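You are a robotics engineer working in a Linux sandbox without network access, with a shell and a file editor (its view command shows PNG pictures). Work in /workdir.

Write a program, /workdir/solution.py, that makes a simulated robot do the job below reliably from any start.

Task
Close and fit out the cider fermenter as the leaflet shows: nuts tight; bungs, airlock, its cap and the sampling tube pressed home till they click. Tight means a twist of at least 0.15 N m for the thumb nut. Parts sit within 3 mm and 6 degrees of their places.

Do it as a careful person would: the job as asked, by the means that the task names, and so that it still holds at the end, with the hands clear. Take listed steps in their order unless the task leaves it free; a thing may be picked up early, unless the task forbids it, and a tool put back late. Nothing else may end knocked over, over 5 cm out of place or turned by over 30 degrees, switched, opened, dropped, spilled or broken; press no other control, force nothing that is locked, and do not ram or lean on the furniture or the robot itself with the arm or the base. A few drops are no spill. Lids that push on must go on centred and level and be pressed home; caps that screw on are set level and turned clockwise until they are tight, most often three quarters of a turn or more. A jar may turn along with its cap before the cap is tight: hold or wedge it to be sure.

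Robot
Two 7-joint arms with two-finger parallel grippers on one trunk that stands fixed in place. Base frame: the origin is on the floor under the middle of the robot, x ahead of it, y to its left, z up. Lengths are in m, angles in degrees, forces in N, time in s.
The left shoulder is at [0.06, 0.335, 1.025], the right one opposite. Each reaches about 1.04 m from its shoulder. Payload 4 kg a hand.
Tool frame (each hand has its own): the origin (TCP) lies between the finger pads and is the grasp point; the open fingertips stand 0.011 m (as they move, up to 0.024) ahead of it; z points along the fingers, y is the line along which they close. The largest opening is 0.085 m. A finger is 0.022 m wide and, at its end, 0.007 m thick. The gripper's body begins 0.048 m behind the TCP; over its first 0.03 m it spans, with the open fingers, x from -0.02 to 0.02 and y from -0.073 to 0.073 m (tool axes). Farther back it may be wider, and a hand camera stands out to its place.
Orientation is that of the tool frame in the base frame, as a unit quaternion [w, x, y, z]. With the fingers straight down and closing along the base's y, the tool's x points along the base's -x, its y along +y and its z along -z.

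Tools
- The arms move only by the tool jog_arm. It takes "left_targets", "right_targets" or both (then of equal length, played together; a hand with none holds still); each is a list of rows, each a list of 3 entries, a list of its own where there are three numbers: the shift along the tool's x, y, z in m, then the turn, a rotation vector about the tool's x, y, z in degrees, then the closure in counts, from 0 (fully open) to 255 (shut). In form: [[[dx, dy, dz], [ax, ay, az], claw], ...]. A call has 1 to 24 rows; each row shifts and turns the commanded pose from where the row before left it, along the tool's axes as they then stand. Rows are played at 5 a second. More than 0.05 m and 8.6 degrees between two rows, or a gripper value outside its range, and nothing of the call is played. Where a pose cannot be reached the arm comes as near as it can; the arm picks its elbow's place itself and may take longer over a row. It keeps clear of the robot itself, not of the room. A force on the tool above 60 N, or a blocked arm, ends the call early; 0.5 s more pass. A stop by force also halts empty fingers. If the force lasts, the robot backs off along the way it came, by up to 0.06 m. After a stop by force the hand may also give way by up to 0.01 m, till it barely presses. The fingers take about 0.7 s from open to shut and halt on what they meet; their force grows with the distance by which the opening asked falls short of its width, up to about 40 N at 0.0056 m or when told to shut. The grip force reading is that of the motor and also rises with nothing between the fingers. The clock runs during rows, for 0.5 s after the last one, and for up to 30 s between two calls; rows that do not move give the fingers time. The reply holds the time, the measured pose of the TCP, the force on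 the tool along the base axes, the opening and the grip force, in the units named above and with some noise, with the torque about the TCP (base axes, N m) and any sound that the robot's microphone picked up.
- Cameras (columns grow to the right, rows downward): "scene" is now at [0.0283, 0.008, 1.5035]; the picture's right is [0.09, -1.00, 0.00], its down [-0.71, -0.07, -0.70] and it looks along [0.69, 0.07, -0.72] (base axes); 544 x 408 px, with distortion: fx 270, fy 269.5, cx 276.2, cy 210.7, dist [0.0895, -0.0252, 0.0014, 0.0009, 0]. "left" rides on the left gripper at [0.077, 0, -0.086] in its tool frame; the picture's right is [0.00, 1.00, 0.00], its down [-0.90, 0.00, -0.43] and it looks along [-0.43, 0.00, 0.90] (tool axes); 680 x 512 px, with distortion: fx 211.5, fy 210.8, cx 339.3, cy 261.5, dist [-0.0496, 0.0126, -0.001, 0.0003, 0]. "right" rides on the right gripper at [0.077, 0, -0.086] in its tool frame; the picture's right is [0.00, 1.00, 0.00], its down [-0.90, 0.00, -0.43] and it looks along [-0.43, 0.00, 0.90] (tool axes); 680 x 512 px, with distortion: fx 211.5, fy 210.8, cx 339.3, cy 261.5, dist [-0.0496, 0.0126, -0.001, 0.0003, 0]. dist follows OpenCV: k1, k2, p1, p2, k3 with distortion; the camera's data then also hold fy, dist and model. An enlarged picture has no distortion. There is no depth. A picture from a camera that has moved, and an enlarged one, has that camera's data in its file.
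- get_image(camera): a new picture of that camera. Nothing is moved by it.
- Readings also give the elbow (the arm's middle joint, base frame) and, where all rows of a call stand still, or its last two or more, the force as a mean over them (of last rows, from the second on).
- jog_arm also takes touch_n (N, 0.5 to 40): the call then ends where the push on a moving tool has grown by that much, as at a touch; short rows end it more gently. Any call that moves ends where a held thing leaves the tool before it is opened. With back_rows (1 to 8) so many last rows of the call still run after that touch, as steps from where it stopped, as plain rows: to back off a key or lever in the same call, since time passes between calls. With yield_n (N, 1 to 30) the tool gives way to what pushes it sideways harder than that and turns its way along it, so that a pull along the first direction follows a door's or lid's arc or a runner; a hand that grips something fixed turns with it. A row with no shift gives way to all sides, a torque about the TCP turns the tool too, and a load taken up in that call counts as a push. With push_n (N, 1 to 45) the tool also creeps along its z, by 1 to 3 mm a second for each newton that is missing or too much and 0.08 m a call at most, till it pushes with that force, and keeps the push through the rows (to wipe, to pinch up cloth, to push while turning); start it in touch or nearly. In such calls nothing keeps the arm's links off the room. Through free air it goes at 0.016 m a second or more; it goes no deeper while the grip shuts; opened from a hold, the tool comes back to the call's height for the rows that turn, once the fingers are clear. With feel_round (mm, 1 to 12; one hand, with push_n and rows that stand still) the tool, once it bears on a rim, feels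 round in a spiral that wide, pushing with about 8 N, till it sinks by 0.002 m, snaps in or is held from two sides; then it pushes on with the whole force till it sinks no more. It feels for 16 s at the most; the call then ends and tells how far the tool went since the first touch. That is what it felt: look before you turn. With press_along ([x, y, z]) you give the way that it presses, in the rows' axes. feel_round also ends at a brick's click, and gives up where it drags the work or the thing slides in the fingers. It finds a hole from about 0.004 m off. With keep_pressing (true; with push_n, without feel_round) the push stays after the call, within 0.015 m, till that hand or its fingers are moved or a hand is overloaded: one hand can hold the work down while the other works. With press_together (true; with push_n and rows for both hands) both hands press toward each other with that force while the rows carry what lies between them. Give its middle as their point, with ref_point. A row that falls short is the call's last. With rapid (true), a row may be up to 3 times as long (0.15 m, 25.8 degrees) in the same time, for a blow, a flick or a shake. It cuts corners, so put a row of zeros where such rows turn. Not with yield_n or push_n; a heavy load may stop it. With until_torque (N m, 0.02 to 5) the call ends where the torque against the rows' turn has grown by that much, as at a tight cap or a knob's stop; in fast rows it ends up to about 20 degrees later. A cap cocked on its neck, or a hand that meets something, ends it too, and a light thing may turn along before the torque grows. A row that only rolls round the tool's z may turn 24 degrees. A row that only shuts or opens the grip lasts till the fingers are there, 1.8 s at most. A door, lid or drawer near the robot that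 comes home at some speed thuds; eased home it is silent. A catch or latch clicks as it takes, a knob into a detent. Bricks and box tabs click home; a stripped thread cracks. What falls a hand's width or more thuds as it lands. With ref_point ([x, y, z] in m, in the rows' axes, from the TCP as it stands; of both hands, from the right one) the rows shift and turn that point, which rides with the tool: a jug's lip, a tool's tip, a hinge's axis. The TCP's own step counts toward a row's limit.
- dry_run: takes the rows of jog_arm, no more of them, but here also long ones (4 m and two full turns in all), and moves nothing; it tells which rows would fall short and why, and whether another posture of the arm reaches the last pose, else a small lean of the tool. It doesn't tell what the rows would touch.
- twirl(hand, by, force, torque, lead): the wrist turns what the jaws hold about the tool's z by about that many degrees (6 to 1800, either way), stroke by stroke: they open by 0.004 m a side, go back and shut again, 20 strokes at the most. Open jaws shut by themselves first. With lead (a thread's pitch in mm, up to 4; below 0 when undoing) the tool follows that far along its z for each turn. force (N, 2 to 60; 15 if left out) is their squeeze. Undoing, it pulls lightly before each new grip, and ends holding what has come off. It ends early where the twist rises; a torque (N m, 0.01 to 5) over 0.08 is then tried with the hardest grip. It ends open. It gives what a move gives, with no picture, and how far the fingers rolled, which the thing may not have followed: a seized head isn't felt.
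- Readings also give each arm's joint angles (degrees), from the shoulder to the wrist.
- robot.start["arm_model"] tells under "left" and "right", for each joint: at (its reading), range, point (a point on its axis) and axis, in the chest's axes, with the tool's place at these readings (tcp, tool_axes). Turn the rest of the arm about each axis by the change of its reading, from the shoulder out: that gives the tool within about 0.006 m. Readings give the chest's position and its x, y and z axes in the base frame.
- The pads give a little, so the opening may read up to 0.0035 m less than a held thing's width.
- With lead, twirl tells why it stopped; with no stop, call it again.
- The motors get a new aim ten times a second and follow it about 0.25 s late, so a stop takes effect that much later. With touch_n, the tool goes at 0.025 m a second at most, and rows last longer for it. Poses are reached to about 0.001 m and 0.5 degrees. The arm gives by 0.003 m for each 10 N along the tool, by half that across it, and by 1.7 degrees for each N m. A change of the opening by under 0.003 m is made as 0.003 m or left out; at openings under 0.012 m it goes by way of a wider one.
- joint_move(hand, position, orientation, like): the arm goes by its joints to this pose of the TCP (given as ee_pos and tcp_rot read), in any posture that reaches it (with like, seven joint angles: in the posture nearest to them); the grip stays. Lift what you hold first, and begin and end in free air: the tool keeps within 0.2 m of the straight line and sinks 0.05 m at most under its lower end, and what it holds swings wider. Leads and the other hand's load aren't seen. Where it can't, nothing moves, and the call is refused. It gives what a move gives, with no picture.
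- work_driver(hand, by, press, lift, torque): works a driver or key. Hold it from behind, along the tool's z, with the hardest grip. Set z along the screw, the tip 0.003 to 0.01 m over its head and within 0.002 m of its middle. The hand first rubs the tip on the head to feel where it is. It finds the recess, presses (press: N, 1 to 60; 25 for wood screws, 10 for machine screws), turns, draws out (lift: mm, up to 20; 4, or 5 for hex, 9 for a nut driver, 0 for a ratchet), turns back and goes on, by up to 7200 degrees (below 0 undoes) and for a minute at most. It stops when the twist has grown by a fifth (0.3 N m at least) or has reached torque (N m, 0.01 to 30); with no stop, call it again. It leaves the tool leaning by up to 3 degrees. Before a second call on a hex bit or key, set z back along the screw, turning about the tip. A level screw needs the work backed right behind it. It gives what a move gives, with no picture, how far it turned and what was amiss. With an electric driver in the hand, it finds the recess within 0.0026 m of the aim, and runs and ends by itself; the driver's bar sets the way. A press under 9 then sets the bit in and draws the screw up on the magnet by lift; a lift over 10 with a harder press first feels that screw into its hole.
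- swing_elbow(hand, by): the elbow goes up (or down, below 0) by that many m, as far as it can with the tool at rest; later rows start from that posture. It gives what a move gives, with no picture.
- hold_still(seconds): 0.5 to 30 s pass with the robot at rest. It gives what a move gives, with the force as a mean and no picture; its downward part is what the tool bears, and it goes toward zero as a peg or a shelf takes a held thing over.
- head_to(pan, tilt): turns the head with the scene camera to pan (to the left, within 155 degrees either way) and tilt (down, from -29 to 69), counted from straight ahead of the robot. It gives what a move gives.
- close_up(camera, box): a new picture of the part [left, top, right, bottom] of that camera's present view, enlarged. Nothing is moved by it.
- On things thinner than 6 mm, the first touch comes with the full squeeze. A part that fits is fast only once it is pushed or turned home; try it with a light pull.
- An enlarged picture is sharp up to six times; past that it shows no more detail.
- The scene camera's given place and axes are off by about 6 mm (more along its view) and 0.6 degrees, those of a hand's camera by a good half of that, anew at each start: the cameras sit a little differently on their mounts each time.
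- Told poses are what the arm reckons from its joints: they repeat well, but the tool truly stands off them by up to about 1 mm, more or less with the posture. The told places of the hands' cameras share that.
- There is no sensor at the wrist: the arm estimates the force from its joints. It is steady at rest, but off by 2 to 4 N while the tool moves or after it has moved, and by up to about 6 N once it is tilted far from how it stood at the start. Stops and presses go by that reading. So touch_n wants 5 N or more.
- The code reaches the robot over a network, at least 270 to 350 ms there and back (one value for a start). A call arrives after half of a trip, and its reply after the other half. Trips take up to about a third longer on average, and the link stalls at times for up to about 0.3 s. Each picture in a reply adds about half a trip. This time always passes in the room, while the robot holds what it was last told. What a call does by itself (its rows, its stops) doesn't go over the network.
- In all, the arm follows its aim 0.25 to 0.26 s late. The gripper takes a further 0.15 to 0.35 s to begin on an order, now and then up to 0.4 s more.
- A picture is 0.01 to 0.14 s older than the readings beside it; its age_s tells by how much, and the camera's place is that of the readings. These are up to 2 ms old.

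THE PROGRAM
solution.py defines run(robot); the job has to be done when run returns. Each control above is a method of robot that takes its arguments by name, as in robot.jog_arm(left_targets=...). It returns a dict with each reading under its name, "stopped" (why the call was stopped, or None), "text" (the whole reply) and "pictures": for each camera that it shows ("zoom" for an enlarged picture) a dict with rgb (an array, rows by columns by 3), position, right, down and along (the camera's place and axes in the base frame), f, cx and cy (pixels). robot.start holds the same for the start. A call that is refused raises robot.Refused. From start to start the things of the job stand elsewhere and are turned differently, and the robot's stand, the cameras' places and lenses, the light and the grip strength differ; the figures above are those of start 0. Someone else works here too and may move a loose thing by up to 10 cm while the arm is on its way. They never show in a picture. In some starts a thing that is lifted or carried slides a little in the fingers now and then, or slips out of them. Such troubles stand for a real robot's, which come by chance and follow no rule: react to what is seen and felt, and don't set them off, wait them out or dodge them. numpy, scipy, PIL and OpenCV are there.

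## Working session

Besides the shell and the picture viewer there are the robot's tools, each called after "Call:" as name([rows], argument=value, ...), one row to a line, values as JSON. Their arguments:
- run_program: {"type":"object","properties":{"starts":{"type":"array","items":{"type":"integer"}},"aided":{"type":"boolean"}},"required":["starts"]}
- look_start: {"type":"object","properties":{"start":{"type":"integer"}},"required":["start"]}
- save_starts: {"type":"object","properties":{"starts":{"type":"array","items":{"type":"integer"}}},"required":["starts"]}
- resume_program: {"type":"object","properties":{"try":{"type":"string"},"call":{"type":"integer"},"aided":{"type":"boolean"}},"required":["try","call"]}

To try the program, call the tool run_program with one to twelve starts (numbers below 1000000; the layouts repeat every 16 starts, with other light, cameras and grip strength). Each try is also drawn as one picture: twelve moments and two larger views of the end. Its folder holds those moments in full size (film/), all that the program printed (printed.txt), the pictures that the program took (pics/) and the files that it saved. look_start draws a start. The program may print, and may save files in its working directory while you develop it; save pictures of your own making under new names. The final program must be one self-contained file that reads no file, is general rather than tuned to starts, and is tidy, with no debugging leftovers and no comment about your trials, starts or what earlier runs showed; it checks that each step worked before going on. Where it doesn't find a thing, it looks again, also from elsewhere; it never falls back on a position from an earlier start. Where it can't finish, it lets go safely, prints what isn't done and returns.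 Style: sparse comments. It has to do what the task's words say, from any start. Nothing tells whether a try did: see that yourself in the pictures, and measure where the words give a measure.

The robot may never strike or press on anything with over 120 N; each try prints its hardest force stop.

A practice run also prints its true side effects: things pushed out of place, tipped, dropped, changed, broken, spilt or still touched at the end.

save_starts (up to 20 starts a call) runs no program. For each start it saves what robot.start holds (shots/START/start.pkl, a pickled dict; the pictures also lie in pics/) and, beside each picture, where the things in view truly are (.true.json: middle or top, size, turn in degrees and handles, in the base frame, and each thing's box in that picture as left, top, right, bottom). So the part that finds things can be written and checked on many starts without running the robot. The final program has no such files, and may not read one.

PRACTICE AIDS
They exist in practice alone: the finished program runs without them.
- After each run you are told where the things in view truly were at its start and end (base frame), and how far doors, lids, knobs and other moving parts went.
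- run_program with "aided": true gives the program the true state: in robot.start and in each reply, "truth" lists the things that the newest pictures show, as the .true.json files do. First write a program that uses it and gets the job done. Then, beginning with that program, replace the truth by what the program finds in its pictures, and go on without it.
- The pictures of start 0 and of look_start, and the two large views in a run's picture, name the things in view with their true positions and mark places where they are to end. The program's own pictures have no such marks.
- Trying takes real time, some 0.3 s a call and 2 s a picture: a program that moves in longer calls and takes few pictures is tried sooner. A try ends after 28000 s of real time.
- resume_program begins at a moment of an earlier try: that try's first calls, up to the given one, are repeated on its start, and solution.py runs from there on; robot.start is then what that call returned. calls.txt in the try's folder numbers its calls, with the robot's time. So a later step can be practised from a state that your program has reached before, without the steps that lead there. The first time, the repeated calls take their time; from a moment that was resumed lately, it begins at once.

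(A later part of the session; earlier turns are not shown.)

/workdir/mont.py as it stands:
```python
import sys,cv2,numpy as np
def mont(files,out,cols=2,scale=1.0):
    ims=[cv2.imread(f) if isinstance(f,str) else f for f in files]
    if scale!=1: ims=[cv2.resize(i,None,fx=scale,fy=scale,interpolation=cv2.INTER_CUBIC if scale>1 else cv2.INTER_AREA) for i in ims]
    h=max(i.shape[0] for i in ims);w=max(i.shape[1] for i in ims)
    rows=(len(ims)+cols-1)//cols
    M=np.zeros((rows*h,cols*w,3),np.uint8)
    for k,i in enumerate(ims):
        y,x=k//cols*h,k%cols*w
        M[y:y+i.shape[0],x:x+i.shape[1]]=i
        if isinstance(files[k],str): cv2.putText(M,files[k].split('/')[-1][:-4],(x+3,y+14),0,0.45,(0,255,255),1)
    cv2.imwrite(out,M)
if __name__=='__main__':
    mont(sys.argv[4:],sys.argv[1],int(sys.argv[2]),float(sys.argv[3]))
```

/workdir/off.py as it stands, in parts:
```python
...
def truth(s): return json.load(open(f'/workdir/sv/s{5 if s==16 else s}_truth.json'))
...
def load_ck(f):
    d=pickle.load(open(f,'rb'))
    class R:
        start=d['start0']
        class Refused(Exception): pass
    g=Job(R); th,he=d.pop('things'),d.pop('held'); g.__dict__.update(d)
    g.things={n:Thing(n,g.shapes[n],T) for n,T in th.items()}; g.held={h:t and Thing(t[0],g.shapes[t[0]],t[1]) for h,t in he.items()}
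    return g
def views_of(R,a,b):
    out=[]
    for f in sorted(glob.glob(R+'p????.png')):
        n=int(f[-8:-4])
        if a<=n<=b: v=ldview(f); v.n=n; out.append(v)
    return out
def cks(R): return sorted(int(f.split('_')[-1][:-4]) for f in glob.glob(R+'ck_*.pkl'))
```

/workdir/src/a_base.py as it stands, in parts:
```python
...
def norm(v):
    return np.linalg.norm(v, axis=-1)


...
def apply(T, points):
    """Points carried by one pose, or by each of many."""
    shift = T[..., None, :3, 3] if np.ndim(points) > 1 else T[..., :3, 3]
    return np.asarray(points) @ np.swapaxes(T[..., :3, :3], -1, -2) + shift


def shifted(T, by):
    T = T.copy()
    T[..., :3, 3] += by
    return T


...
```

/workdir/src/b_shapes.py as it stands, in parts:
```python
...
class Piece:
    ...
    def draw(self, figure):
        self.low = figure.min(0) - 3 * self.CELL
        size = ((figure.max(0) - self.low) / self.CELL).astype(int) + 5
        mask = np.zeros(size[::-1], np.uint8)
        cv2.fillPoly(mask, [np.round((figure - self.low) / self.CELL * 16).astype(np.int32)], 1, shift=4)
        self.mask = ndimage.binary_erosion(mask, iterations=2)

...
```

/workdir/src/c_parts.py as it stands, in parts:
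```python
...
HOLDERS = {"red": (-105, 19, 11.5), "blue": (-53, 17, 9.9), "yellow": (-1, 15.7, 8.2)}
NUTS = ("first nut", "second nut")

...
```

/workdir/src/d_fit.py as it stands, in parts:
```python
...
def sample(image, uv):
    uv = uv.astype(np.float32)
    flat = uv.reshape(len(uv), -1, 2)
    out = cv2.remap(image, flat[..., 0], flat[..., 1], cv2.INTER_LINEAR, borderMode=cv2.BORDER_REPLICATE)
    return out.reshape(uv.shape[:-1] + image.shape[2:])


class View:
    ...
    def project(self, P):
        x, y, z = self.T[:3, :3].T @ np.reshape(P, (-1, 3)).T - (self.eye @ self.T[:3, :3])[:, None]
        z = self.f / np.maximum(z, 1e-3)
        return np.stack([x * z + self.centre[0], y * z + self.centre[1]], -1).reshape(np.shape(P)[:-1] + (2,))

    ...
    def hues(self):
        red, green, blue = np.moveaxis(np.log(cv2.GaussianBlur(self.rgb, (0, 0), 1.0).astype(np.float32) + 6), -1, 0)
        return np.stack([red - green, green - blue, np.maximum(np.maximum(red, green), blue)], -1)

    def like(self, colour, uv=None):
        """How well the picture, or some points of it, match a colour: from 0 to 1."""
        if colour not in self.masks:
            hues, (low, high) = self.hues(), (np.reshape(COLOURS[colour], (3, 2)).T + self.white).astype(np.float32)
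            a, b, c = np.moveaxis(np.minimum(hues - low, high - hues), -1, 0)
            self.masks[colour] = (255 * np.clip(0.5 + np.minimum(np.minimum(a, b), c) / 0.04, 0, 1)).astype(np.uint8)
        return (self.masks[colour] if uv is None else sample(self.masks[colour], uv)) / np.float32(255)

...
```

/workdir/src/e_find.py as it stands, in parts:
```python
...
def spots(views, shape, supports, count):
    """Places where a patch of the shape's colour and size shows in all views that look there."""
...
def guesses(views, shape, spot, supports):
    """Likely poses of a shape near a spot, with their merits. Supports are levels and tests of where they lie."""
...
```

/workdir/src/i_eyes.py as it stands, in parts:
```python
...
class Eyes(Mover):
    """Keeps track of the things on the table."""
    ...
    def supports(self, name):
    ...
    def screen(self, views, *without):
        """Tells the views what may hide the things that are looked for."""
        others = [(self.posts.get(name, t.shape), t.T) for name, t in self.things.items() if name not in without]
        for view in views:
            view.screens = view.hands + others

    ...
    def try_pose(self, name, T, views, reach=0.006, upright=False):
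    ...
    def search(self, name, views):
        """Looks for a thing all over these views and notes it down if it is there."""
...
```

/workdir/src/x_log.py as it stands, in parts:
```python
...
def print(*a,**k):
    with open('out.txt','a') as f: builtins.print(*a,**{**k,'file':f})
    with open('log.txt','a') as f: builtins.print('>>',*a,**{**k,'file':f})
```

View /tmp/m.png

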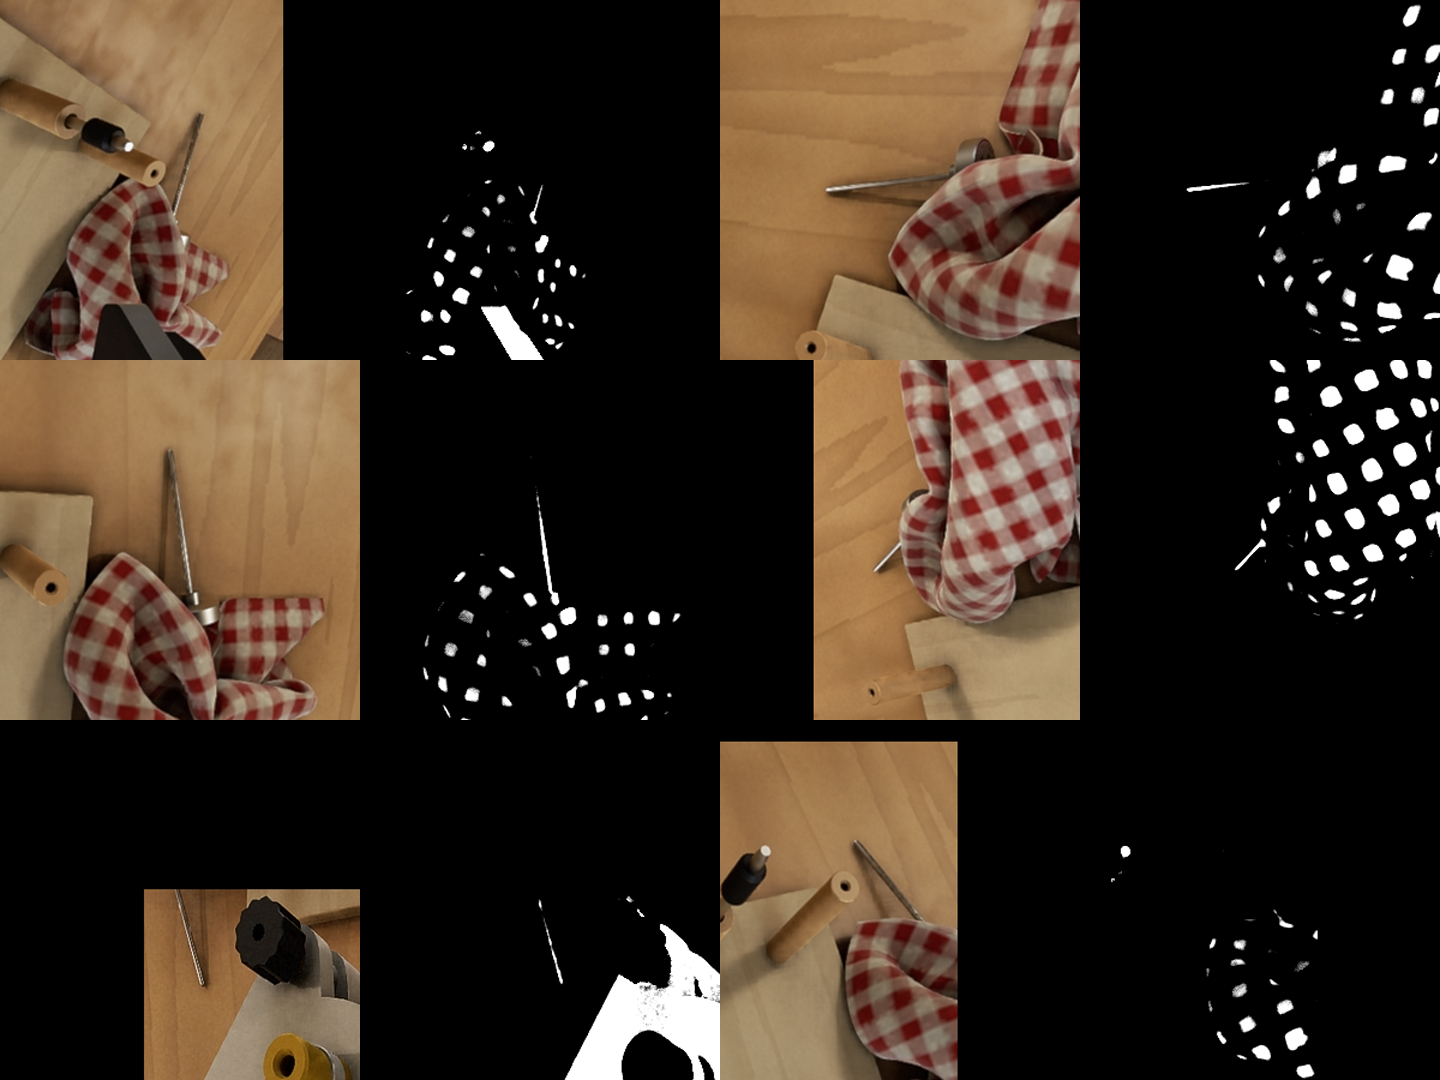

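```bash
cd /workdir && ls runs/026_start62 | grep -v "^p0\|^ck_"; cat > /tmp/r3.py <<'E'
from off import *
for s in (50,51,52,55,59,61,62,69):
    R=f'runs/026_start{s}/'; c=cks(R)
    g=load_ck(R+f'ck_{c[0]}.pkl'); print(s,s%16,'missing',[n for n in g.fittings if n not in g.things])
    seen=[]
    for k in c:
        d=pickle.load(open(R+f'ck_{k}.pkl','rb'))
        for t in d.get('truth',[]):
            if 'towel' in t['name']: seen.append((k,np.round(t['centre'],3).tolist(),t.get('yaw')))
    print('   ',[t for t in truth(s%16) if 'towel' in t['name']][0]['centre'],seen[:2],seen[-1:])
print([t['name'] for t in truth(14)])
for s in range(16):
    T={t['name']:t for t in truth(s)}; tw=[t for n,t in T.items() if 'towel' in n]
    if tw: tw=tw[0]; print(s,np.round(tw['centre'],3),tw['size'],tw['yaw'],'ring',np.round(T['seal ring']['centre'],3),T['seal ring']['tilt'], [n for n,t in T.items() if norm(np.array(t['centre'])[:2]-tw['centre'][:2])<0.19 and t is not tw])
    else: print(s,'no towel')
E
./py /tmp/r3.py
```

```text
calls.txt
film
film.png
log.txt
out.txt
pics
printed.txt
solution.py
50 2 missing []Traceback (most recent call last):
  File "/tmp/r3.py", line 10, in <module>
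    print('   ',[t for t in truth(s%16) if 'towel' in t['name']][0]['centre'],seen[:2],seen[-1:])
                ~~~~~~~~~~~~~~~~~~~~~~~~~~~~~~~~~~~~~~~~~~~~~~~~^^^
IndexError: list index out of range
```

```bash
cd /workdir && python3 -c "
import json
for t in json.load(open('sv/s14_truth.json')): print(t['name'],t['centre'],t.get('size'),t.get('yaw'),t.get('tilt'))"; cat runs/026_start62/printed.txt | cut -c1-300 | head -20
```

```text
cider fermenter [0.69, 0.145, 0.828] [0.194, 0.164, 0.175] -91.0 0
seal ring [0.83, -0.278, 0.754] [0.12, 0.12, 0.009] 120.0 0
fermenter lid [0.751, 0.426, 0.771] [0.194, 0.159, 0.019] -94.0 0
airlock bell [0.511, -0.228, 0.757] [0.019, 0.019, 0.034] -25.0 0
thermometer [0.925, -0.136, 0.751] [0.038, 0.038, 0.116] 1.0 81
thumb nut [0.659, 0.302, 0.759] [0.027, 0.027, 0.018] 102.0 0
thumb nut [0.575, 0.288, 0.752] [0.027, 0.027, 0.018] 37.0 90
red bung [0.619, 0.541, 0.764] [0.03, 0.03, 0.027] -94.0 0
blue bung [0.615, 0.489, 0.764] [0.026, 0.026, 0.027] -94.0 0
yellow bung [0.518, 0.55, 0.753] [0.023, 0.023, 0.027] 100.0 0
airlock body [0.675, -0.03, 0.756] [0.032, 0.032, 0.074] 37.0 90
airlock cap [0.595, -0.268, 0.762] [0.039, 0.039, 0.024] -118.0 0
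sampling tube [0.72, -0.12, 0.81] [0.016, 0.016, 0.12] -99.0 0
fitted 10 troubles 7 [] t 2198.6 cpu 203
```

View /workdir/runs/026_start62/film.png

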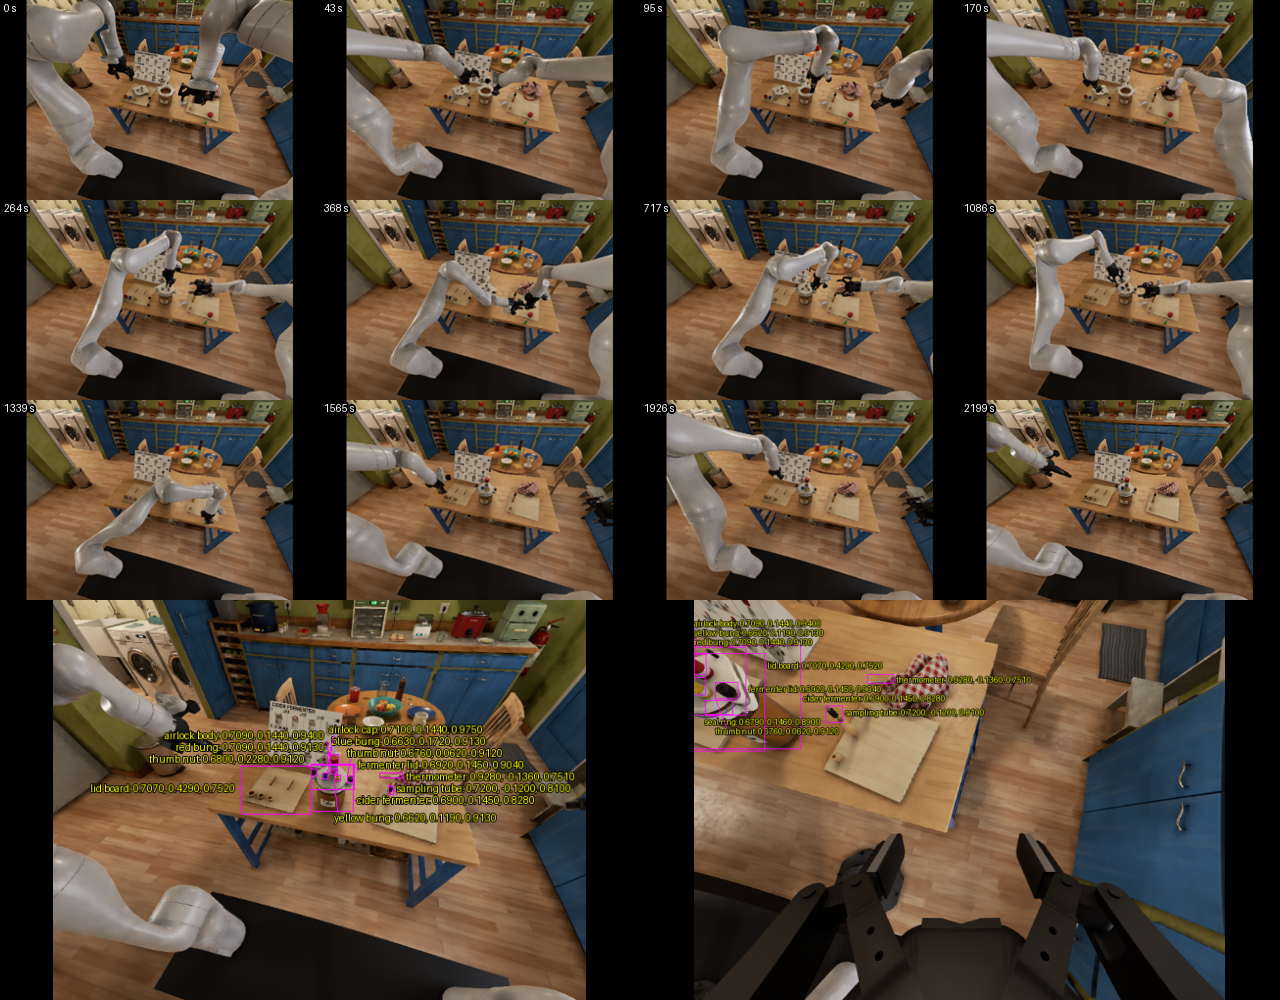

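```bash
cd /workdir && ls runs/026_start62/film | tr '\n' ' '; cat > /tmp/r4.py <<'E'
import cv2,glob,numpy as np
from mont import mont
ims=[]
for s in (50,51,52,55,59,61,62,69):
    fs=sorted(f for f in glob.glob(f'runs/026_start{s}/film/*.png'))
    print(s,len(fs),cv2.imread(fs[0]).shape)
    for f in (fs[0],fs[11]):
        im=cv2.imread(f); h,w=im.shape[:2]; c=im[int(h*.3):int(h*.68),int(w*.25):int(w*.85)]; c=cv2.resize(c,(400,190),interpolation=cv2.INTER_CUBIC); cv2.putText(c,str(s),(3,14),0,0.5,(0,255,255),1); ims.append(c)
mont(ims,'/tmp/m.png',4)
E
./py /tmp/r4.py
```

```text
00_0s.png 01_43s.png 02_95s.png 03_170s.png 04_264s.png 05_368s.png 06_717s.png 07_1086s.png 08_1339s.png 09_1565s.png 10_1926s.png 11_2199s.png 50 12 (400, 640, 3)
51 12 (400, 640, 3)
52 12 (400, 640, 3)
55 12 (400, 640, 3)
59 12 (400, 640, 3)
61 12 (400, 640, 3)
62 12 (400, 640, 3)
69 12 (400, 640, 3)
```

View /tmp/m.png

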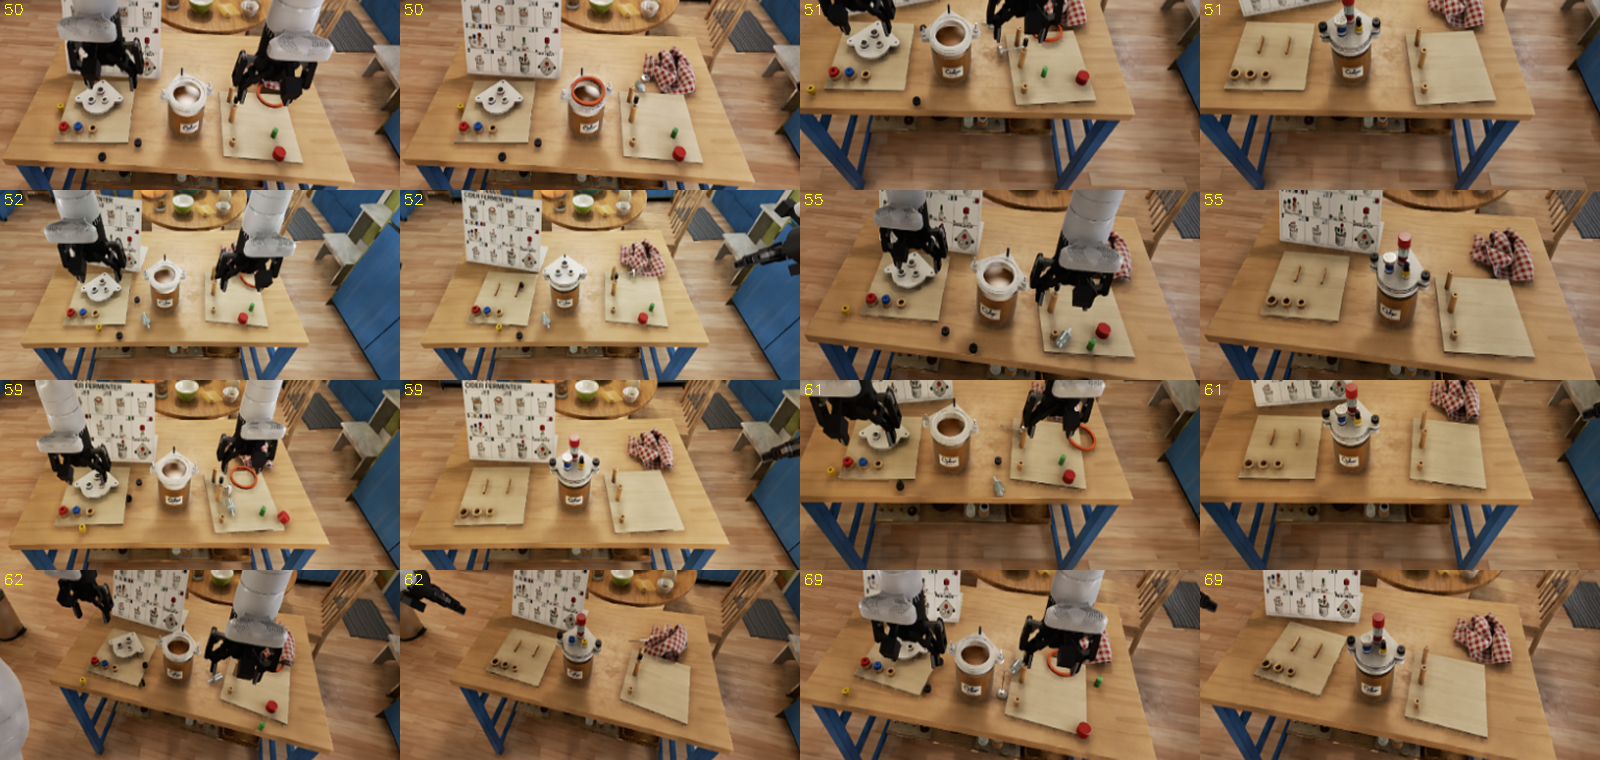

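```bash
cd /workdir && awk '/^#5[2-9] |^#6[0-9] |^#70 /' runs/026_start62/log.txt | cut -c1-230 | sed 's/ M=.*gap/ gap/'; cat >> off.py <<'E'
def topmap(V,z,x0,x1,y0,y1,cell=0.0008):
    X,Y=np.meshgrid(np.arange(x1,x0,-cell),np.arange(y1,y0,-cell),indexing='ij'); out=[]
    for v in V:
        uv=v.project(np.stack([X,Y,0*X+z],-1)).astype(np.float32); m=cv2.remap(v.rgb[:,:,::-1],uv[...,0],uv[...,1],cv2.INTER_LINEAR)
        cv2.putText(m,str(getattr(v,'n','')),(3,14),0,0.5,(0,255,255),1); out.append(m)
    return out
E
cat > /tmp/r5.py <<'E'
from off import *
R='runs/026_start62/'
V=[v for n in (24,26,28,53,56,61,517,519,521) for v in views_of(R,n,n)]
ims=topmap(V,0.76,0.7,1.1,-0.48,-0.03,0.001)
g=load_ck(R+'ck_51.pkl'); print([n for n in g.fittings if n not in g.things])
for p in g.clutter: 
    cv2.circle(ims[0],(int((-0.03-p[1])/0.001),int((1.1-p[0])/0.001)),1,(255,0,0),-1)
mont(ims,'/tmp/m.png',3)
E
./py /tmp/r5.py
```

```text
#52 joint_move right {'position': [0.753, -0.309, 0.831], 'like': [-7.919, 49.664, -19.61, 79.839, 34.278, 30.452, 13.047]} rows=0 t=150.7 p=[0.7534, -0.3087, 0.831] q=[-8, 50, -19, 79, 33, 31, 14] F=[-3.4, -0.2, 0.7] M=[-0.11, -0
#53 close_up  {'camera': 'right', 'box': [192, 86, 486, 308]}
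#54 joint_move right {'position': [0.744, -0.408, 0.835], 'like': [-20.845, 53.654, -23.189, 67.529, 15.482, 46.107, 4.033]} rows=0 t=153.4 p=[0.7434, -0.4088, 0.8346] q=[-20, 54, -22, 67, 15, 46, 5] F=[-1.3, 0.8, 2.1] M=[-0.18, -
#55 joint_move right {'position': [0.767, -0.32, 0.838], 'like': [-29.262, 68.569, -32.457, 52.485, -18.534, 60.689, -17.499]} rows=0 t=156.2 p=[0.7671, -0.3205, 0.838] q=[-29, 70, -32, 52, -18, 61, -17] F=[-3.3, -0.1, 0.3] M=[-0.
#56 close_up  {'camera': 'right', 'box': [192, 87, 485, 307]}
#57 jog_arm right {} rows=2 t=160.3 p=[0.767, -0.3203, 0.8381] q=[-29, 70, -32, 52, -18, 61, -17] F=[-3.3, 0.1, 0.5] gap=0.0209 gf=0.0 | 
#58 joint_move right {'position': [0.804, -0.255, 0.865], 'like': [-12.488, 61.721, -26.638, 47.813, 0.917, 57.493, -5.011]} rows=0 t=162.3 p=[0.8047, -0.2549, 0.866] q=[-12, 62, -25, 47, 0, 58, -4] F=[-3.6, -0.2, 0.0] M=[0.0, -0.
#59 joint_move right {'position': [0.8, -0.229, 0.836], 'like': [1.281, 61.434, -16.903, 47.106, 15.596, 57.97, 0.853]} rows=0 t=164.2 p=[0.7998, -0.229, 0.836] q=[2, 62, -16, 47, 14, 58, 2] F=[-2.3, -0.1, 1.1] M=[0.01, -0.33, -0.
#60 jog_arm right {} rows=1 t=165.3 p=[0.8042, -0.2283, 0.8224] q=[2, 63, -16, 46, 14, 57, 2] F=[-2.1, -0.1, 0.0] gap=0.0209 gf=0.1 | 
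#61 close_up  {'camera': 'right', 'box': [294, 185, 516, 352]}
#62 jog_arm right {} rows=1 t=167.2 p=[0.8092, -0.2285, 0.8021] q=[2, 66, -16, 45, 14, 56, 2] F=[-2.0, -0.2, -0.3] gap=0.0209 gf=0.1 | 
#63 jog_arm right {'touch_n': 7} rows=9 t=170.0 p=[0.8151, -0.227, 0.78] q=[2, 68, -15, 43, 14, 55, 2] F=[-1.5, 0.3, 1.0] gap=0.0209 gf=0.1 | 
#64 jog_arm right {} rows=2 t=171.9 p=[0.8151, -0.2265, 0.7792] q=[2, 68, -15, 43, 14, 55, 2] F=[-2.2, 1.0, 0.0] gap=0.0106 gf=37.0 | 
#65 jog_arm right {} rows=2 t=173.2 p=[0.8146, -0.2271, 0.7941] q=[1, 67, -18, 43, 16, 57, 1] F=[-1.0, 0.0, 0.3] gap=0.0106 gf=37.0 | 
#66 jog_arm right {} rows=4 t=174.8 p=[0.8143, -0.2261, 0.8543] q=[2, 64, -18, 39, 15, 64, 2] F=[-1.4, 0.3, -0.9] gap=0.0103 gf=36.7 | 
#67 joint_move right {'position': [0.669, 0.147, 1.014], 'like': [32.359, 57.714, -14.859, 23.35, 6.271, 78.824, 30.479]} rows=0 t=177.5 p=[0.6683, 0.1466, 1.0151] q=[32, 58, -16, 24, 7, 78, 30] F=[-1.2, 1.5, 0.4] M=[-0.22, -0.15,
#68 joint_move right {'position': [0.626, 0.159, 0.963], 'like': [34.239, 61.103, -16.21, 23.56, 5.991, 83.108, 33.398]} rows=0 t=178.7 p=[0.6251, 0.1594, 0.963] q=[34, 61, -17, 24, 7, 83, 33] F=[-0.8, -0.1, 0.4] M=[0.09, -0.17, 0
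#69 jog_arm right {} rows=2 t=180.0 p=[0.626, 0.1593, 0.9332] q=[33, 62, -17, 29, 7, 78, 33] F=[-3.0, 0.7, 2.4] gap=0.0103 gf=36.7 | 
#70 jog_arm left {} rows=2 t=181.3 p=[0.5064, 0.3511, 1.0271] q=[-26, 16, -48, 103, 42, 62, -13] F=[-0.2, -0.2, -0.1] gap=0.0851 gf=0.0 | 
['thermometer']
```

View /tmp/m.png

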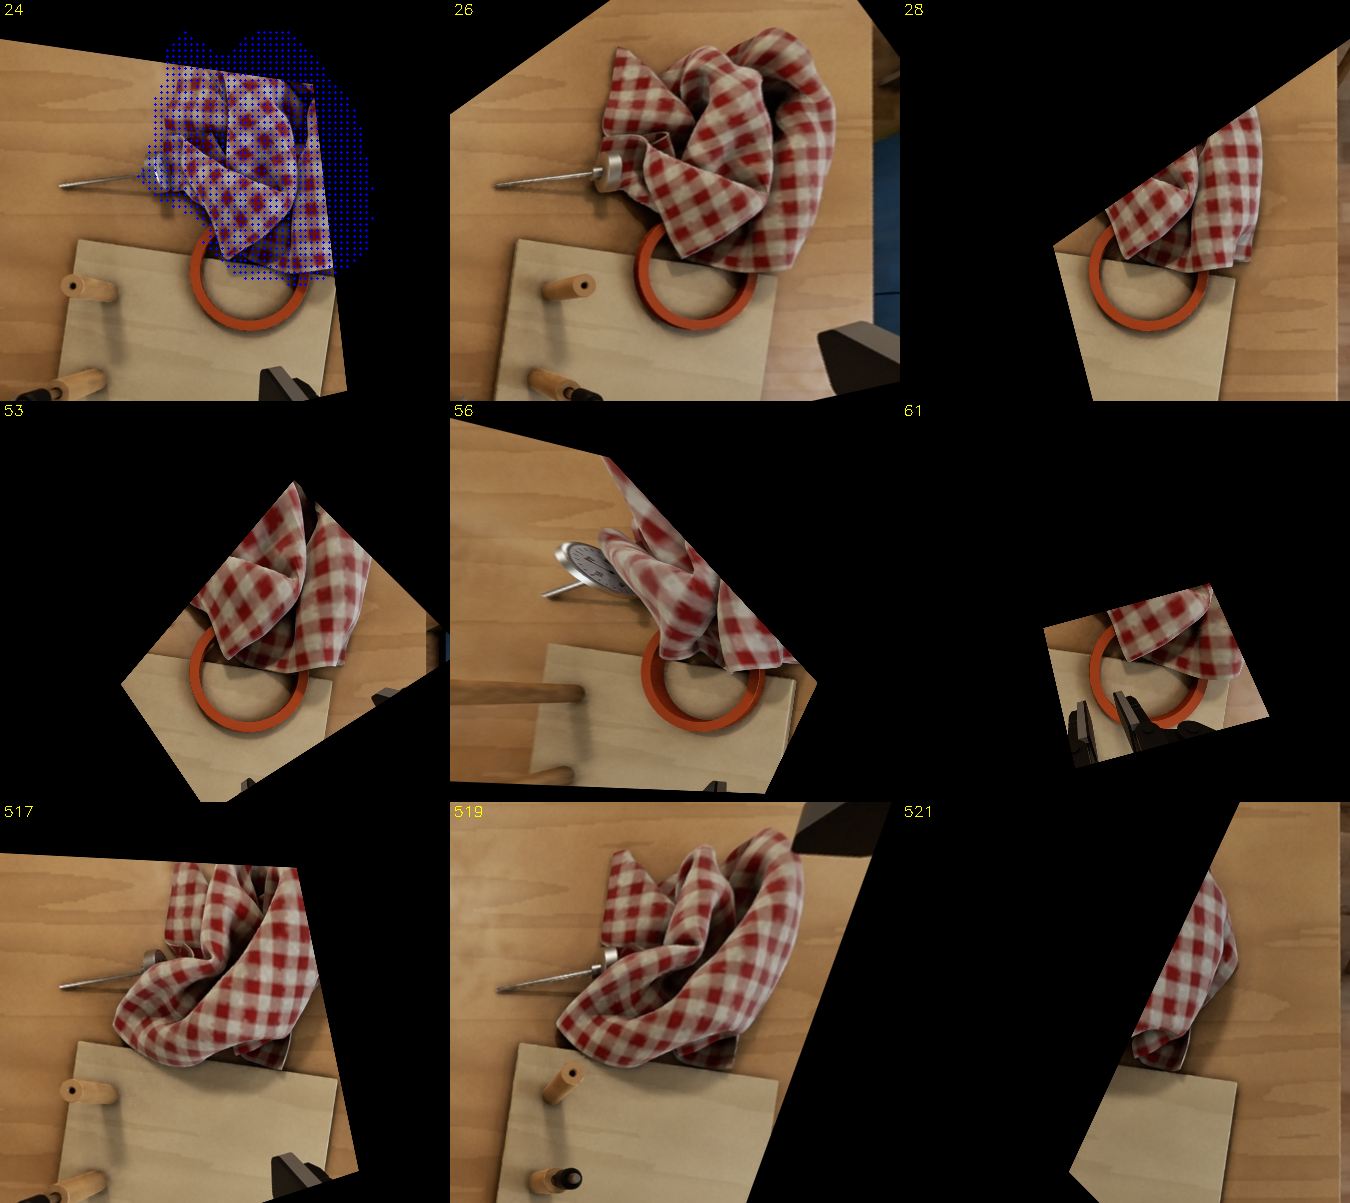

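```bash
cd /workdir && awk '/^#19[5-9] |^#2[0-2][0-9] |try first/' runs/026_start52/log.txt | tail -62 | grep -v "joint_move\|jog_arm" | cut -c1-120; cat > /tmp/r6.py <<'E'
from off import *
R='runs/026_start52/'
g=load_ck(R+'ck_195.pkl')
V=views_of(R,199,202); name='first nut'; sh=g.shapes[name]; g.things.pop(name); g.screen(V)
print(spots(V,sh,g.supports(name),8))
for v in V: print(v.white, sample(v.hues(),v.project(np.array([[0.765,0.241,0.765]]))[None]), v.like('black',v.project(np.array([[0.765,0.241,0.765]]))[None]))
print(g.search(name,V))
ims=[]
for n,P in ((204,[0.8665,0.4649,0.7529]),(206,[0.8665,0.4649,0.7529]),(213,[0.6873,0.4485,0.7519]),(215,[0.6873,0.4485,0.7519])):
    v=views_of(R,n,n)[0]; im=v.rgb[:,:,::-1].copy(); cv2.circle(im,tuple(v.project(np.array([P]))[0].astype(int)),25,(255,0,255),1); ims.append(im)
ims+=[(v.like('black')*255).astype(np.uint8)[...,None].repeat(3,2) for v in V]
mont(ims,'/tmp/m.png',3,0.7)
E
./py /tmp/r6.py
```

```text
   try first nut [199, 202] at [0.7179 0.2568 0.7663] tilt 14 share 0.13 col 0.00 merit 0.00
   try first nut [199, 202] at [0.7627 0.3292 0.7554] tilt 77 share 0.04 col 0.00 merit 0.00
   try first nut [199, 202] at [0.7542 0.33   0.7626] tilt 116 share 0.03 col 0.00 merit 0.00
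   try first nut [199, 202] at [0.7539 0.3245 0.7755] tilt 51 share 0.08 col 0.00 merit 0.00
   try first nut [199, 202] at [0.7621 0.315  0.7504] tilt 0 share 0.02 col 0.00 merit 0.00
#204 close_up  {'camera': 'left', 'box': [198, 86, 479, 298]}
#206 close_up  {'camera': 'left', 'box': [202, 117, 475, 323]}
   try first nut [204, 206] at [0.7644 0.2406 0.7569] tilt 22 share 0.34 col 0.83 merit 0.34
   try first nut [204, 206] at [0.7652 0.2404 0.7582] tilt 33 share 0.36 col 0.86 merit 0.36
   try first nut [204, 206] at [0.7663 0.2404 0.7575] tilt 41 share 0.37 col 0.88 merit 0.37
   try first nut [204, 206] at [0.7645 0.2425 0.7541] tilt 0 share 0.36 col 0.72 merit 0.37
   try first nut [204, 206] at [0.765  0.2416 0.7661] tilt 179 share 0.27 col 0.50 merit 0.26
   try first nut [204, 206] at [0.5879 0.1796 0.7485] tilt 105 share 0.19 col 0.69 merit 0.19
   try first nut [204, 206] at [0.582  0.1817 0.7477] tilt 66 share 0.47 col 0.94 merit 0.40
   try first nut [204, 206] at [0.5939 0.1982 0.7631] tilt 77 share 0.21 col 0.28 merit 0.15
   try first nut [204, 206] at [0.8665 0.4649 0.7529] tilt 0 share 0.66 col 0.42 merit 0.51
   try first nut [204, 206] at [0.872  0.4752 0.7468] tilt 180 share 0.46 col 1.00 merit 0.41
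   try first nut [204, 206] at [0.6219 0.3727 0.7676] tilt 3 share 0.71 col 0.10 merit 0.15
   try first nut [204, 206] at [0.6219 0.3736 0.7666] tilt 6 share 0.59 col 0.20 merit 0.31
   try first nut [204, 206] at [0.6266 0.3693 0.767 ] tilt 21 share 0.34 col 0.19 merit 0.17
   try first nut [204, 206] at [0.6216 0.3736 0.7661] tilt 0 share 0.67 col 0.09 merit 0.14
#208 close_up  {'camera': 'left', 'box': [247, 93, 432, 233]}
#211 close_up  {'camera': 'left', 'box': [246, 92, 431, 231]}
   try first nut [208, 211] at [0.8662 0.4684 0.7387] tilt 0 share 0.02 col 0.06 merit 0.00
#213 close_up  {'camera': 'left', 'box': [197, 86, 479, 298]}
#215 close_up  {'camera': 'left', 'box': [198, 86, 480, 298]}
   try first nut [213, 215] at [0.6908 0.4742 0.7621] tilt 111 share 0.35 col 0.42 merit 0.31
   try first nut [213, 215] at [0.6887 0.4746 0.7558] tilt 49 share 0.46 col 0.84 merit 0.39
   try first nut [213, 215] at [0.6874 0.4757 0.7483] tilt 68 share 0.39 col 0.87 merit 0.33
   try first nut [213, 215] at [0.6879 0.443  0.7639] tilt 126 share 0.77 col 0.83 merit 0.65
   try first nut [213, 215] at [0.6873 0.4485 0.7519] tilt 26 share 0.68 col 1.00 merit 0.57
   try first nut [213, 215] at [0.7007 0.4277 0.7736] tilt 35 share 0.13 col 0.30 merit 0.10
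   try first nut [213, 215] at [0.7634 0.232  0.7533] tilt 50 share 0.54 col 0.72 merit 0.45
   try first nut [213, 215] at [0.7641 0.2399 0.7593] tilt 53 share 0.33 col 0.88 merit 0.28
   try first nut [213, 215] at [0.7636 0.2405 0.7564] tilt 16 share 0.51 col 0.86 merit 0.43
   try first nut [213, 215] at [0.7647 0.2466 0.7603] tilt 0 share 0.34 col 0.83 merit 0.30
   try first nut [213, 215] at [0.7625 0.2281 0.7528] tilt 180 share 0.32 col 0.40 merit 0.24
   try first nut [213, 215] at [0.7414 0.2738 0.7609] tilt 109 share 0.30 col 0.99 merit 0.25
   try first nut [213, 215] at [0.7351 0.2739 0.7598] tilt 65 share 0.67 col 0.95 merit 0.57
   try first nut [213, 215] at [0.7345 0.277  0.7563] tilt 60 share 0.40 col 0.97 merit 0.34
#217 close_up  {'camera': 'left', 'box': [245, 90, 432, 231]}
#220 close_up  {'camera': 'left', 'box': [246, 91, 432, 231]}
   try first nut [217, 220] at [0.6975 0.4365 0.7424] tilt 20 share 0.08 col 0.00 merit 0.00
   try first nut [217, 220] at [0.7743 0.5788 0.7561] tilt 24 share 0.08 col 0.55 merit 0.07
   try first nut [217, 220] at [0.7789 0.5809 0.7511] tilt 54 share 0.27 col 0.41 merit 0.19
   try first nut [217, 220] at [0.7819 0.594  0.752 ] tilt 93 share 0.11 col 0.60 merit 0.09
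   try first nut [217, 220] at [0.7804 0.5892 0.7501] tilt 0 share 0.12 col 0.57 merit 0.10
   try first nut [217, 220] at [0.7889 0.6076 0.7502] tilt 30 share 0.55 col 0.81 merit 0.47
   try first nut [217, 220] at [0.7767 0.5957 0.7526] tilt 49 share 0.17 col 0.50 merit 0.14
   try first nut [217, 220] at [0.7802 0.6062 0.7458] tilt 0 share 0.16 col 0.64 merit 0.15
[array([0.762 , 0.243 , 0.7667]), array([0.693 , 0.249 , 0.7587]), array([0.756 , 0.327 , 0.7587])]
[-0.024   0.0158  5.3946] [[[0.     0.0326 3.5048]]] [[1.]]
[-0.024   0.0158  5.3946] [[[0.     0.0274 3.6109]]] [[1.]]
None
```

View /tmp/m.png

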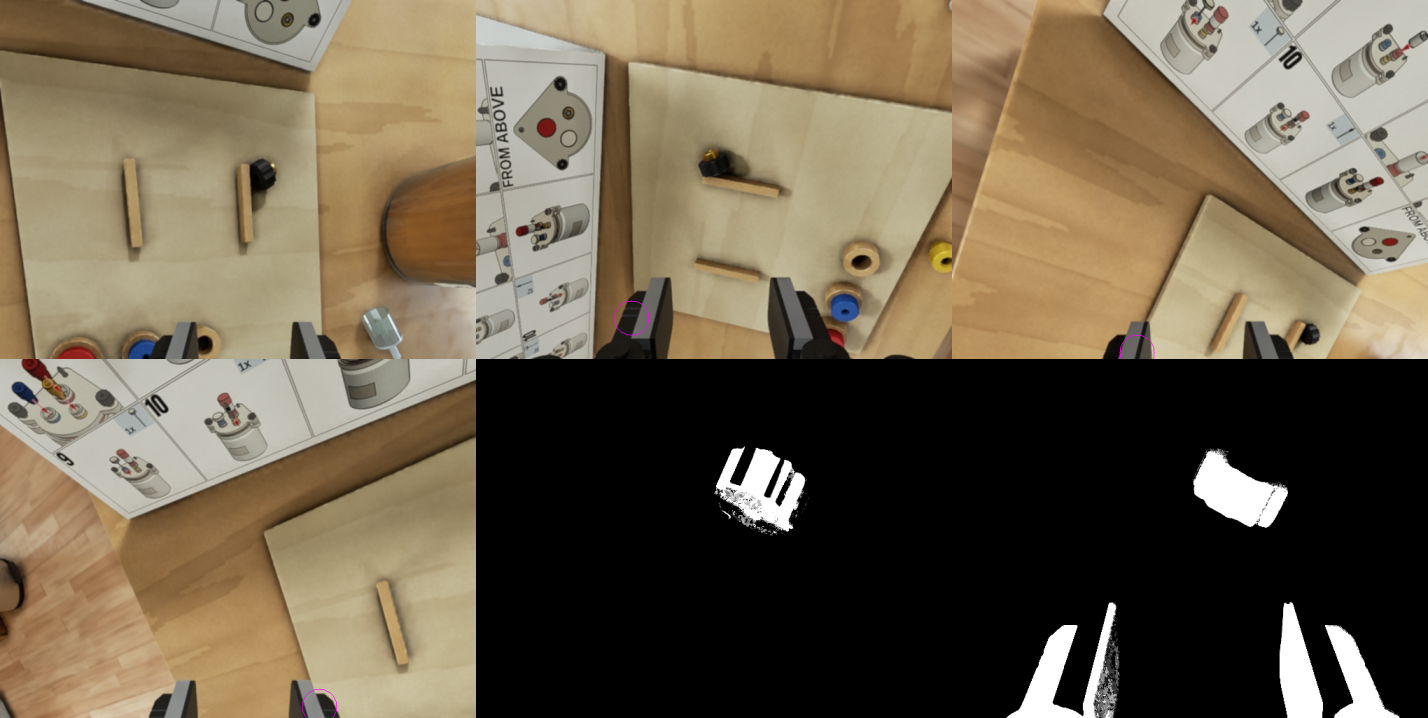

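```bash
cd /workdir && cat >> off.py <<'E'
def verbose():
    f0=Eyes.try_pose
    def t(self,name,T,views,*a,**k):
        f=f0(self,name,T,views,*a,**k)
        if f: print(f'   try {name} from {apply(T,f.shape.middle).round(3)} ax {T[:3,2].round(2)} -> {apply(f.T,f.shape.middle).round(4)} ax {f.T[:3,2].round(2)} shares {np.round(f.shares,2)} col {f.colour:.2f} merit {f.merit:.2f}')
        return f
    Eyes.try_pose=t
E
cat > /tmp/r6.py <<'E'
from off import *
verbose()
R='runs/026_start52/'
g=load_ck(R+'ck_195.pkl')
V=views_of(R,199,202); name='first nut'; sh=g.shapes[name]; print(g.things[name].T[:3,2]); T0=g.things.pop(name).T; g.screen(V)
S=spots(V,sh,g.supports(name),8)
G=guesses(V,sh,S[0],g.supports(name))
for m,T in sorted(G,key=lambda f:-f[0])[:10]: print(round(m,3),apply(T,sh.middle),T[:3,2])
print(g.search(name,V))
T=shifted(T0,np.array([0.765,0.241,0.762])-apply(T0,sh.middle)); f=g.try_pose(name,T,V)
mont([draw(v,[(sh,f.T)]) for v in V],'/tmp/m.png',2,0.8)
E
./py /tmp/r6.py
```

```text
[-0.5654  0.8246 -0.0171]
1.436 [0.7642 0.243  0.7597] [0. 0. 1.]
1.408 [0.7651 0.2439 0.7618] [-0.2988 -0.2988  0.9063]
1.389 [0.7655 0.243  0.7618] [-0.4226 -0.      0.9063]
1.384 [0.7629 0.243  0.7618] [ 0.4226 -0.      0.9063]
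1.326 [0.7651 0.2421 0.7618] [-0.2988  0.2988  0.9063]
1.316 [0.763  0.2409 0.7629] [0.4096 0.7094 0.5736]
1.302 [0.7633 0.2439 0.7617] [ 0.2988 -0.2988  0.9063]
1.302 [0.7633 0.2421 0.7617] [0.2988 0.2988 0.9063]
1.298 [0.7642 0.2443 0.7618] [-0.     -0.4226  0.9063]
1.297 [0.7663 0.2442 0.763 ] [-0.7094 -0.4096  0.5736]
   try first nut from [0.764 0.243 0.76 ] ax [0. 0. 1.] -> [0.7639 0.2425 0.757 ] ax [0.01 0.   1.  ] shares [0.33 0.3 ] col 0.53 merit 0.31
   try first nut from [0.763 0.241 0.763] ax [0.41 0.71 0.57] -> [0.764  0.2424 0.7566] ax [0.03 0.02 1.  ] shares [0.33 0.28] col 0.59 merit 0.31
   try first nut from [0.766 0.244 0.763] ax [-0.71 -0.41  0.57] -> [0.7656 0.244  0.7575] ax [-0.57 -0.39  0.73] shares [0.28 0.24] col 0.66 merit 0.26
   try first nut from [0.764 0.243 0.76 ] ax [0. 0. 1.] -> [0.7641 0.2425 0.757 ] ax [0.04 0.01 1.  ] shares [0.32 0.26] col 0.59 merit 0.30
   try first nut from [0.764 0.243 0.76 ] ax [ 0.  0. -1.] -> [0.7639 0.243  0.7635] ax [-0.03  0.01 -1.  ] shares [0.27 0.24] col 0.37 merit 0.22
   try first nut from [0.703 0.26  0.764] ax [-0.5  -0.86  0.09] -> [0.72   0.2569 0.7576] ax [-0.23  0.02  0.97] shares [0.12] col 0.00 merit 0.00
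   try first nut from [0.698 0.255 0.764] ax [0.5  0.86 0.09] -> [0.7143 0.2578 0.754 ] ax [ 0.77 -0.46 -0.44] shares [0.06 0.04] col 0.17 merit 0.02
   try first nut from [0.702 0.26  0.763] ax [-0.   -0.82  0.57] -> [0.7179 0.2568 0.7663] ax [-0.11  0.21  0.97] shares [0.13] col 0.00 merit 0.00
   try first nut from [0.747 0.321 0.763] ax [ 0.82 -0.    0.57] -> [0.7627 0.3292 0.7554] ax [ 0.97 -0.01  0.22] shares [0.04] col 0.00 merit 0.00
   try first nut from [0.749 0.33  0.764] ax [0.86 0.5  0.09] -> [0.7542 0.33   0.7626] ax [ 0.86  0.26 -0.43] shares [0.03] col 0.00 merit 0.00
   try first nut from [0.761 0.328 0.764] ax [-0.86 -0.5   0.09] -> [0.7539 0.3245 0.7755] ax [-0.77  0.04  0.63] shares [0.02 0.35] col 0.00 merit 0.00
   try first nut from [0.752 0.318 0.76 ] ax [0. 0. 1.] -> [0.7621 0.315  0.7504] ax [-0.  0.  1.] shares [0.02] col 0.00 merit 0.00
None
   try first nut from [0.765 0.241 0.762] ax [-0.57  0.82 -0.02] -> [0.7653 0.2404 0.7615] ax [-0.42  0.91 -0.01] shares [0.59 0.61] col 0.68 merit 0.60
```

```bash
cd /workdir && for s in 69 59 55 51 62; do echo == $s; grep -n -B3 -A1 "^Trouble" runs/026_start$s/out.txt | grep -v "^--\|checkpoint\|was not found\|at find" | cut -c1-170 | head -34; done
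```

```text
== 69
132-   find airlock body [ 0.7557 -0.0399  0.7648] # 433
133-   locate airlock body [ 0.756 -0.04   0.766] m0.65 err [ 0.7 -0.2 -0.1] tilt 90/90 # 438
134-   choose airlock body c2.7 right tilt 105 w32 HO # 438
135:Trouble: the fingers met something on their way to the airlock body.
136-      at close_in:1831 < seize:1835 < w:2503 < take:1873 < fetch:1887 < install:2324 Trouble call 447
138-   locate airlock body [ 0.756 -0.04   0.766] m0.65 err [ 0.6 -0.   0.4] tilt 90/90 # 454
139-   choose airlock body c3.2 right tilt 120 w32 HO # 454
140:Trouble: the fingers met something on their way to the airlock body.
141-      at close_in:1831 < seize:1835 < w:2503 < take:1873 < fetch:1887 < install:2324 Trouble call 462
143-   locate airlock body [ 0.756 -0.04   0.766] m0.63 err [ 0.6 -0.  -0.1] tilt 90/90 # 469
144-   choose airlock body c3.1 right tilt 105 w32 HO # 469
145:Trouble: the fingers met something on their way to the airlock body.
146-      at close_in:1831 < seize:1835 < w:2503 < take:1873 < fetch:1887 < install:2324 Trouble call 478
148-   locate airlock body [ 0.755 -0.04   0.766] m0.57 err [ 0.3 -0.1  0. ] tilt 90/90 # 485
149-   choose airlock body c3.8 right tilt 120 w32 HO # 485
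150:Trouble: the right hand did not get to its place (None).
151-      at settle:1069 < close_in:1827 < seize:1835 < w:2503 < take:1873 < fetch:1887 < install:2324 Trouble call 496
== 59
43-   locate second nut [0.679 0.192 0.75 ] m0.60 err [ 0.3 -0.  -2.4] tilt 57/57 # 163
44-   choose second nut c5.1 right tilt 35 w27  # 163
45:Trouble: the fingers met something on their way to the second nut.
46-      at close_in:1831 < seize:1835 < w:2503 < take:1873 < fetch:1887 < install:2324 Trouble call 172
48-   locate second nut [0.679 0.191 0.751] m0.64 err [ 0.1 -0.6 -0.9] tilt 57/57 # 181
49-   choose second nut c5.2 right tilt 35 w27  # 181
50:Trouble: the fingers met something on their way to the second nut.
51-      at close_in:1831 < seize:1835 < w:2503 < take:1873 < fetch:1887 < install:2324 Trouble call 193
53-   locate second nut [0.679 0.192 0.751] m0.66 err [-0.1 -0.4 -0.8] tilt 57/57 # 200
54-   choose second nut c6.1 right tilt 27 w27  # 200
55:Trouble: the fingers met something on their way to the second nut.
56-      at close_in:1831 < seize:1835 < w:2503 < take:1873 < fetch:1887 < install:2324 Trouble call 210
150-   locate airlock cap [ 0.586 -0.436  0.76 ] m0.73 err [-0.5 -0.2 -0.4] tilt 30/30 # 481
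151-   choose airlock cap c0.2 right tilt 20 w39  # 481
152:Trouble: the airlock cap is not where it was.
153-      at close_in:1823 < seize:1835 < w:2503 < take:1873 < fetch:1887 < install:2324 Trouble call 487
== 55
148-   locate thermometer [ 0.85  -0.14   0.798] m0.71 err [-0.3 -1.   0.1] tilt 180/180 # 451
149-   choose thermometer c2.7 right tilt 150 w4 HO # 451
150-   seize right ('thermometer', 0.004) # 460
151:Trouble: the thermometer is not where it was.
152-      at close_in:1823 < seize:1835 < w:2503 < pass_over:1962 < w:2503 < take:1877 < fetch:1887 < install:2324 Trouble call 477
== 51
13-   locate lid [0.744 0.375 0.771] m0.85 err [0.1 0.3 0.5] tilt 0/0 # 86
14-   choose lid c0.5 left tilt 0 w26  # 86
15-   seize left ('lid', 0.0251) # 93
16:Trouble: the lid slipped out of the fingers.
17-      at check_load:1868 < take:1876 < fetch:1887 < install:2324 Trouble call 95
== 62
28-   locate first nut [0.575 0.287 0.754] m0.65 err [-0.2 -0.7  1.8] tilt 87/90 # 125
29-   choose first nut c3.9 right tilt 75 w27 HO # 125
30-   seize right ('first nut', 0.0262) # 134
31:Trouble: the fingers met something on their way to the first nut.
32-      at close_in:1831 < seize:1835 < w:2503 < pass_over:1962 < w:2503 < take:1877 < fetch:1887 < install:2324 Trouble call 158
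161-   inspect airlock cap [510, 511] [0.88 0.81] [1.5 2. ] [0.2 0.7 0.6]
162-   is_home airlock cap True err [-1.1  0.1  1.2] tilt 1/0 # 511
```

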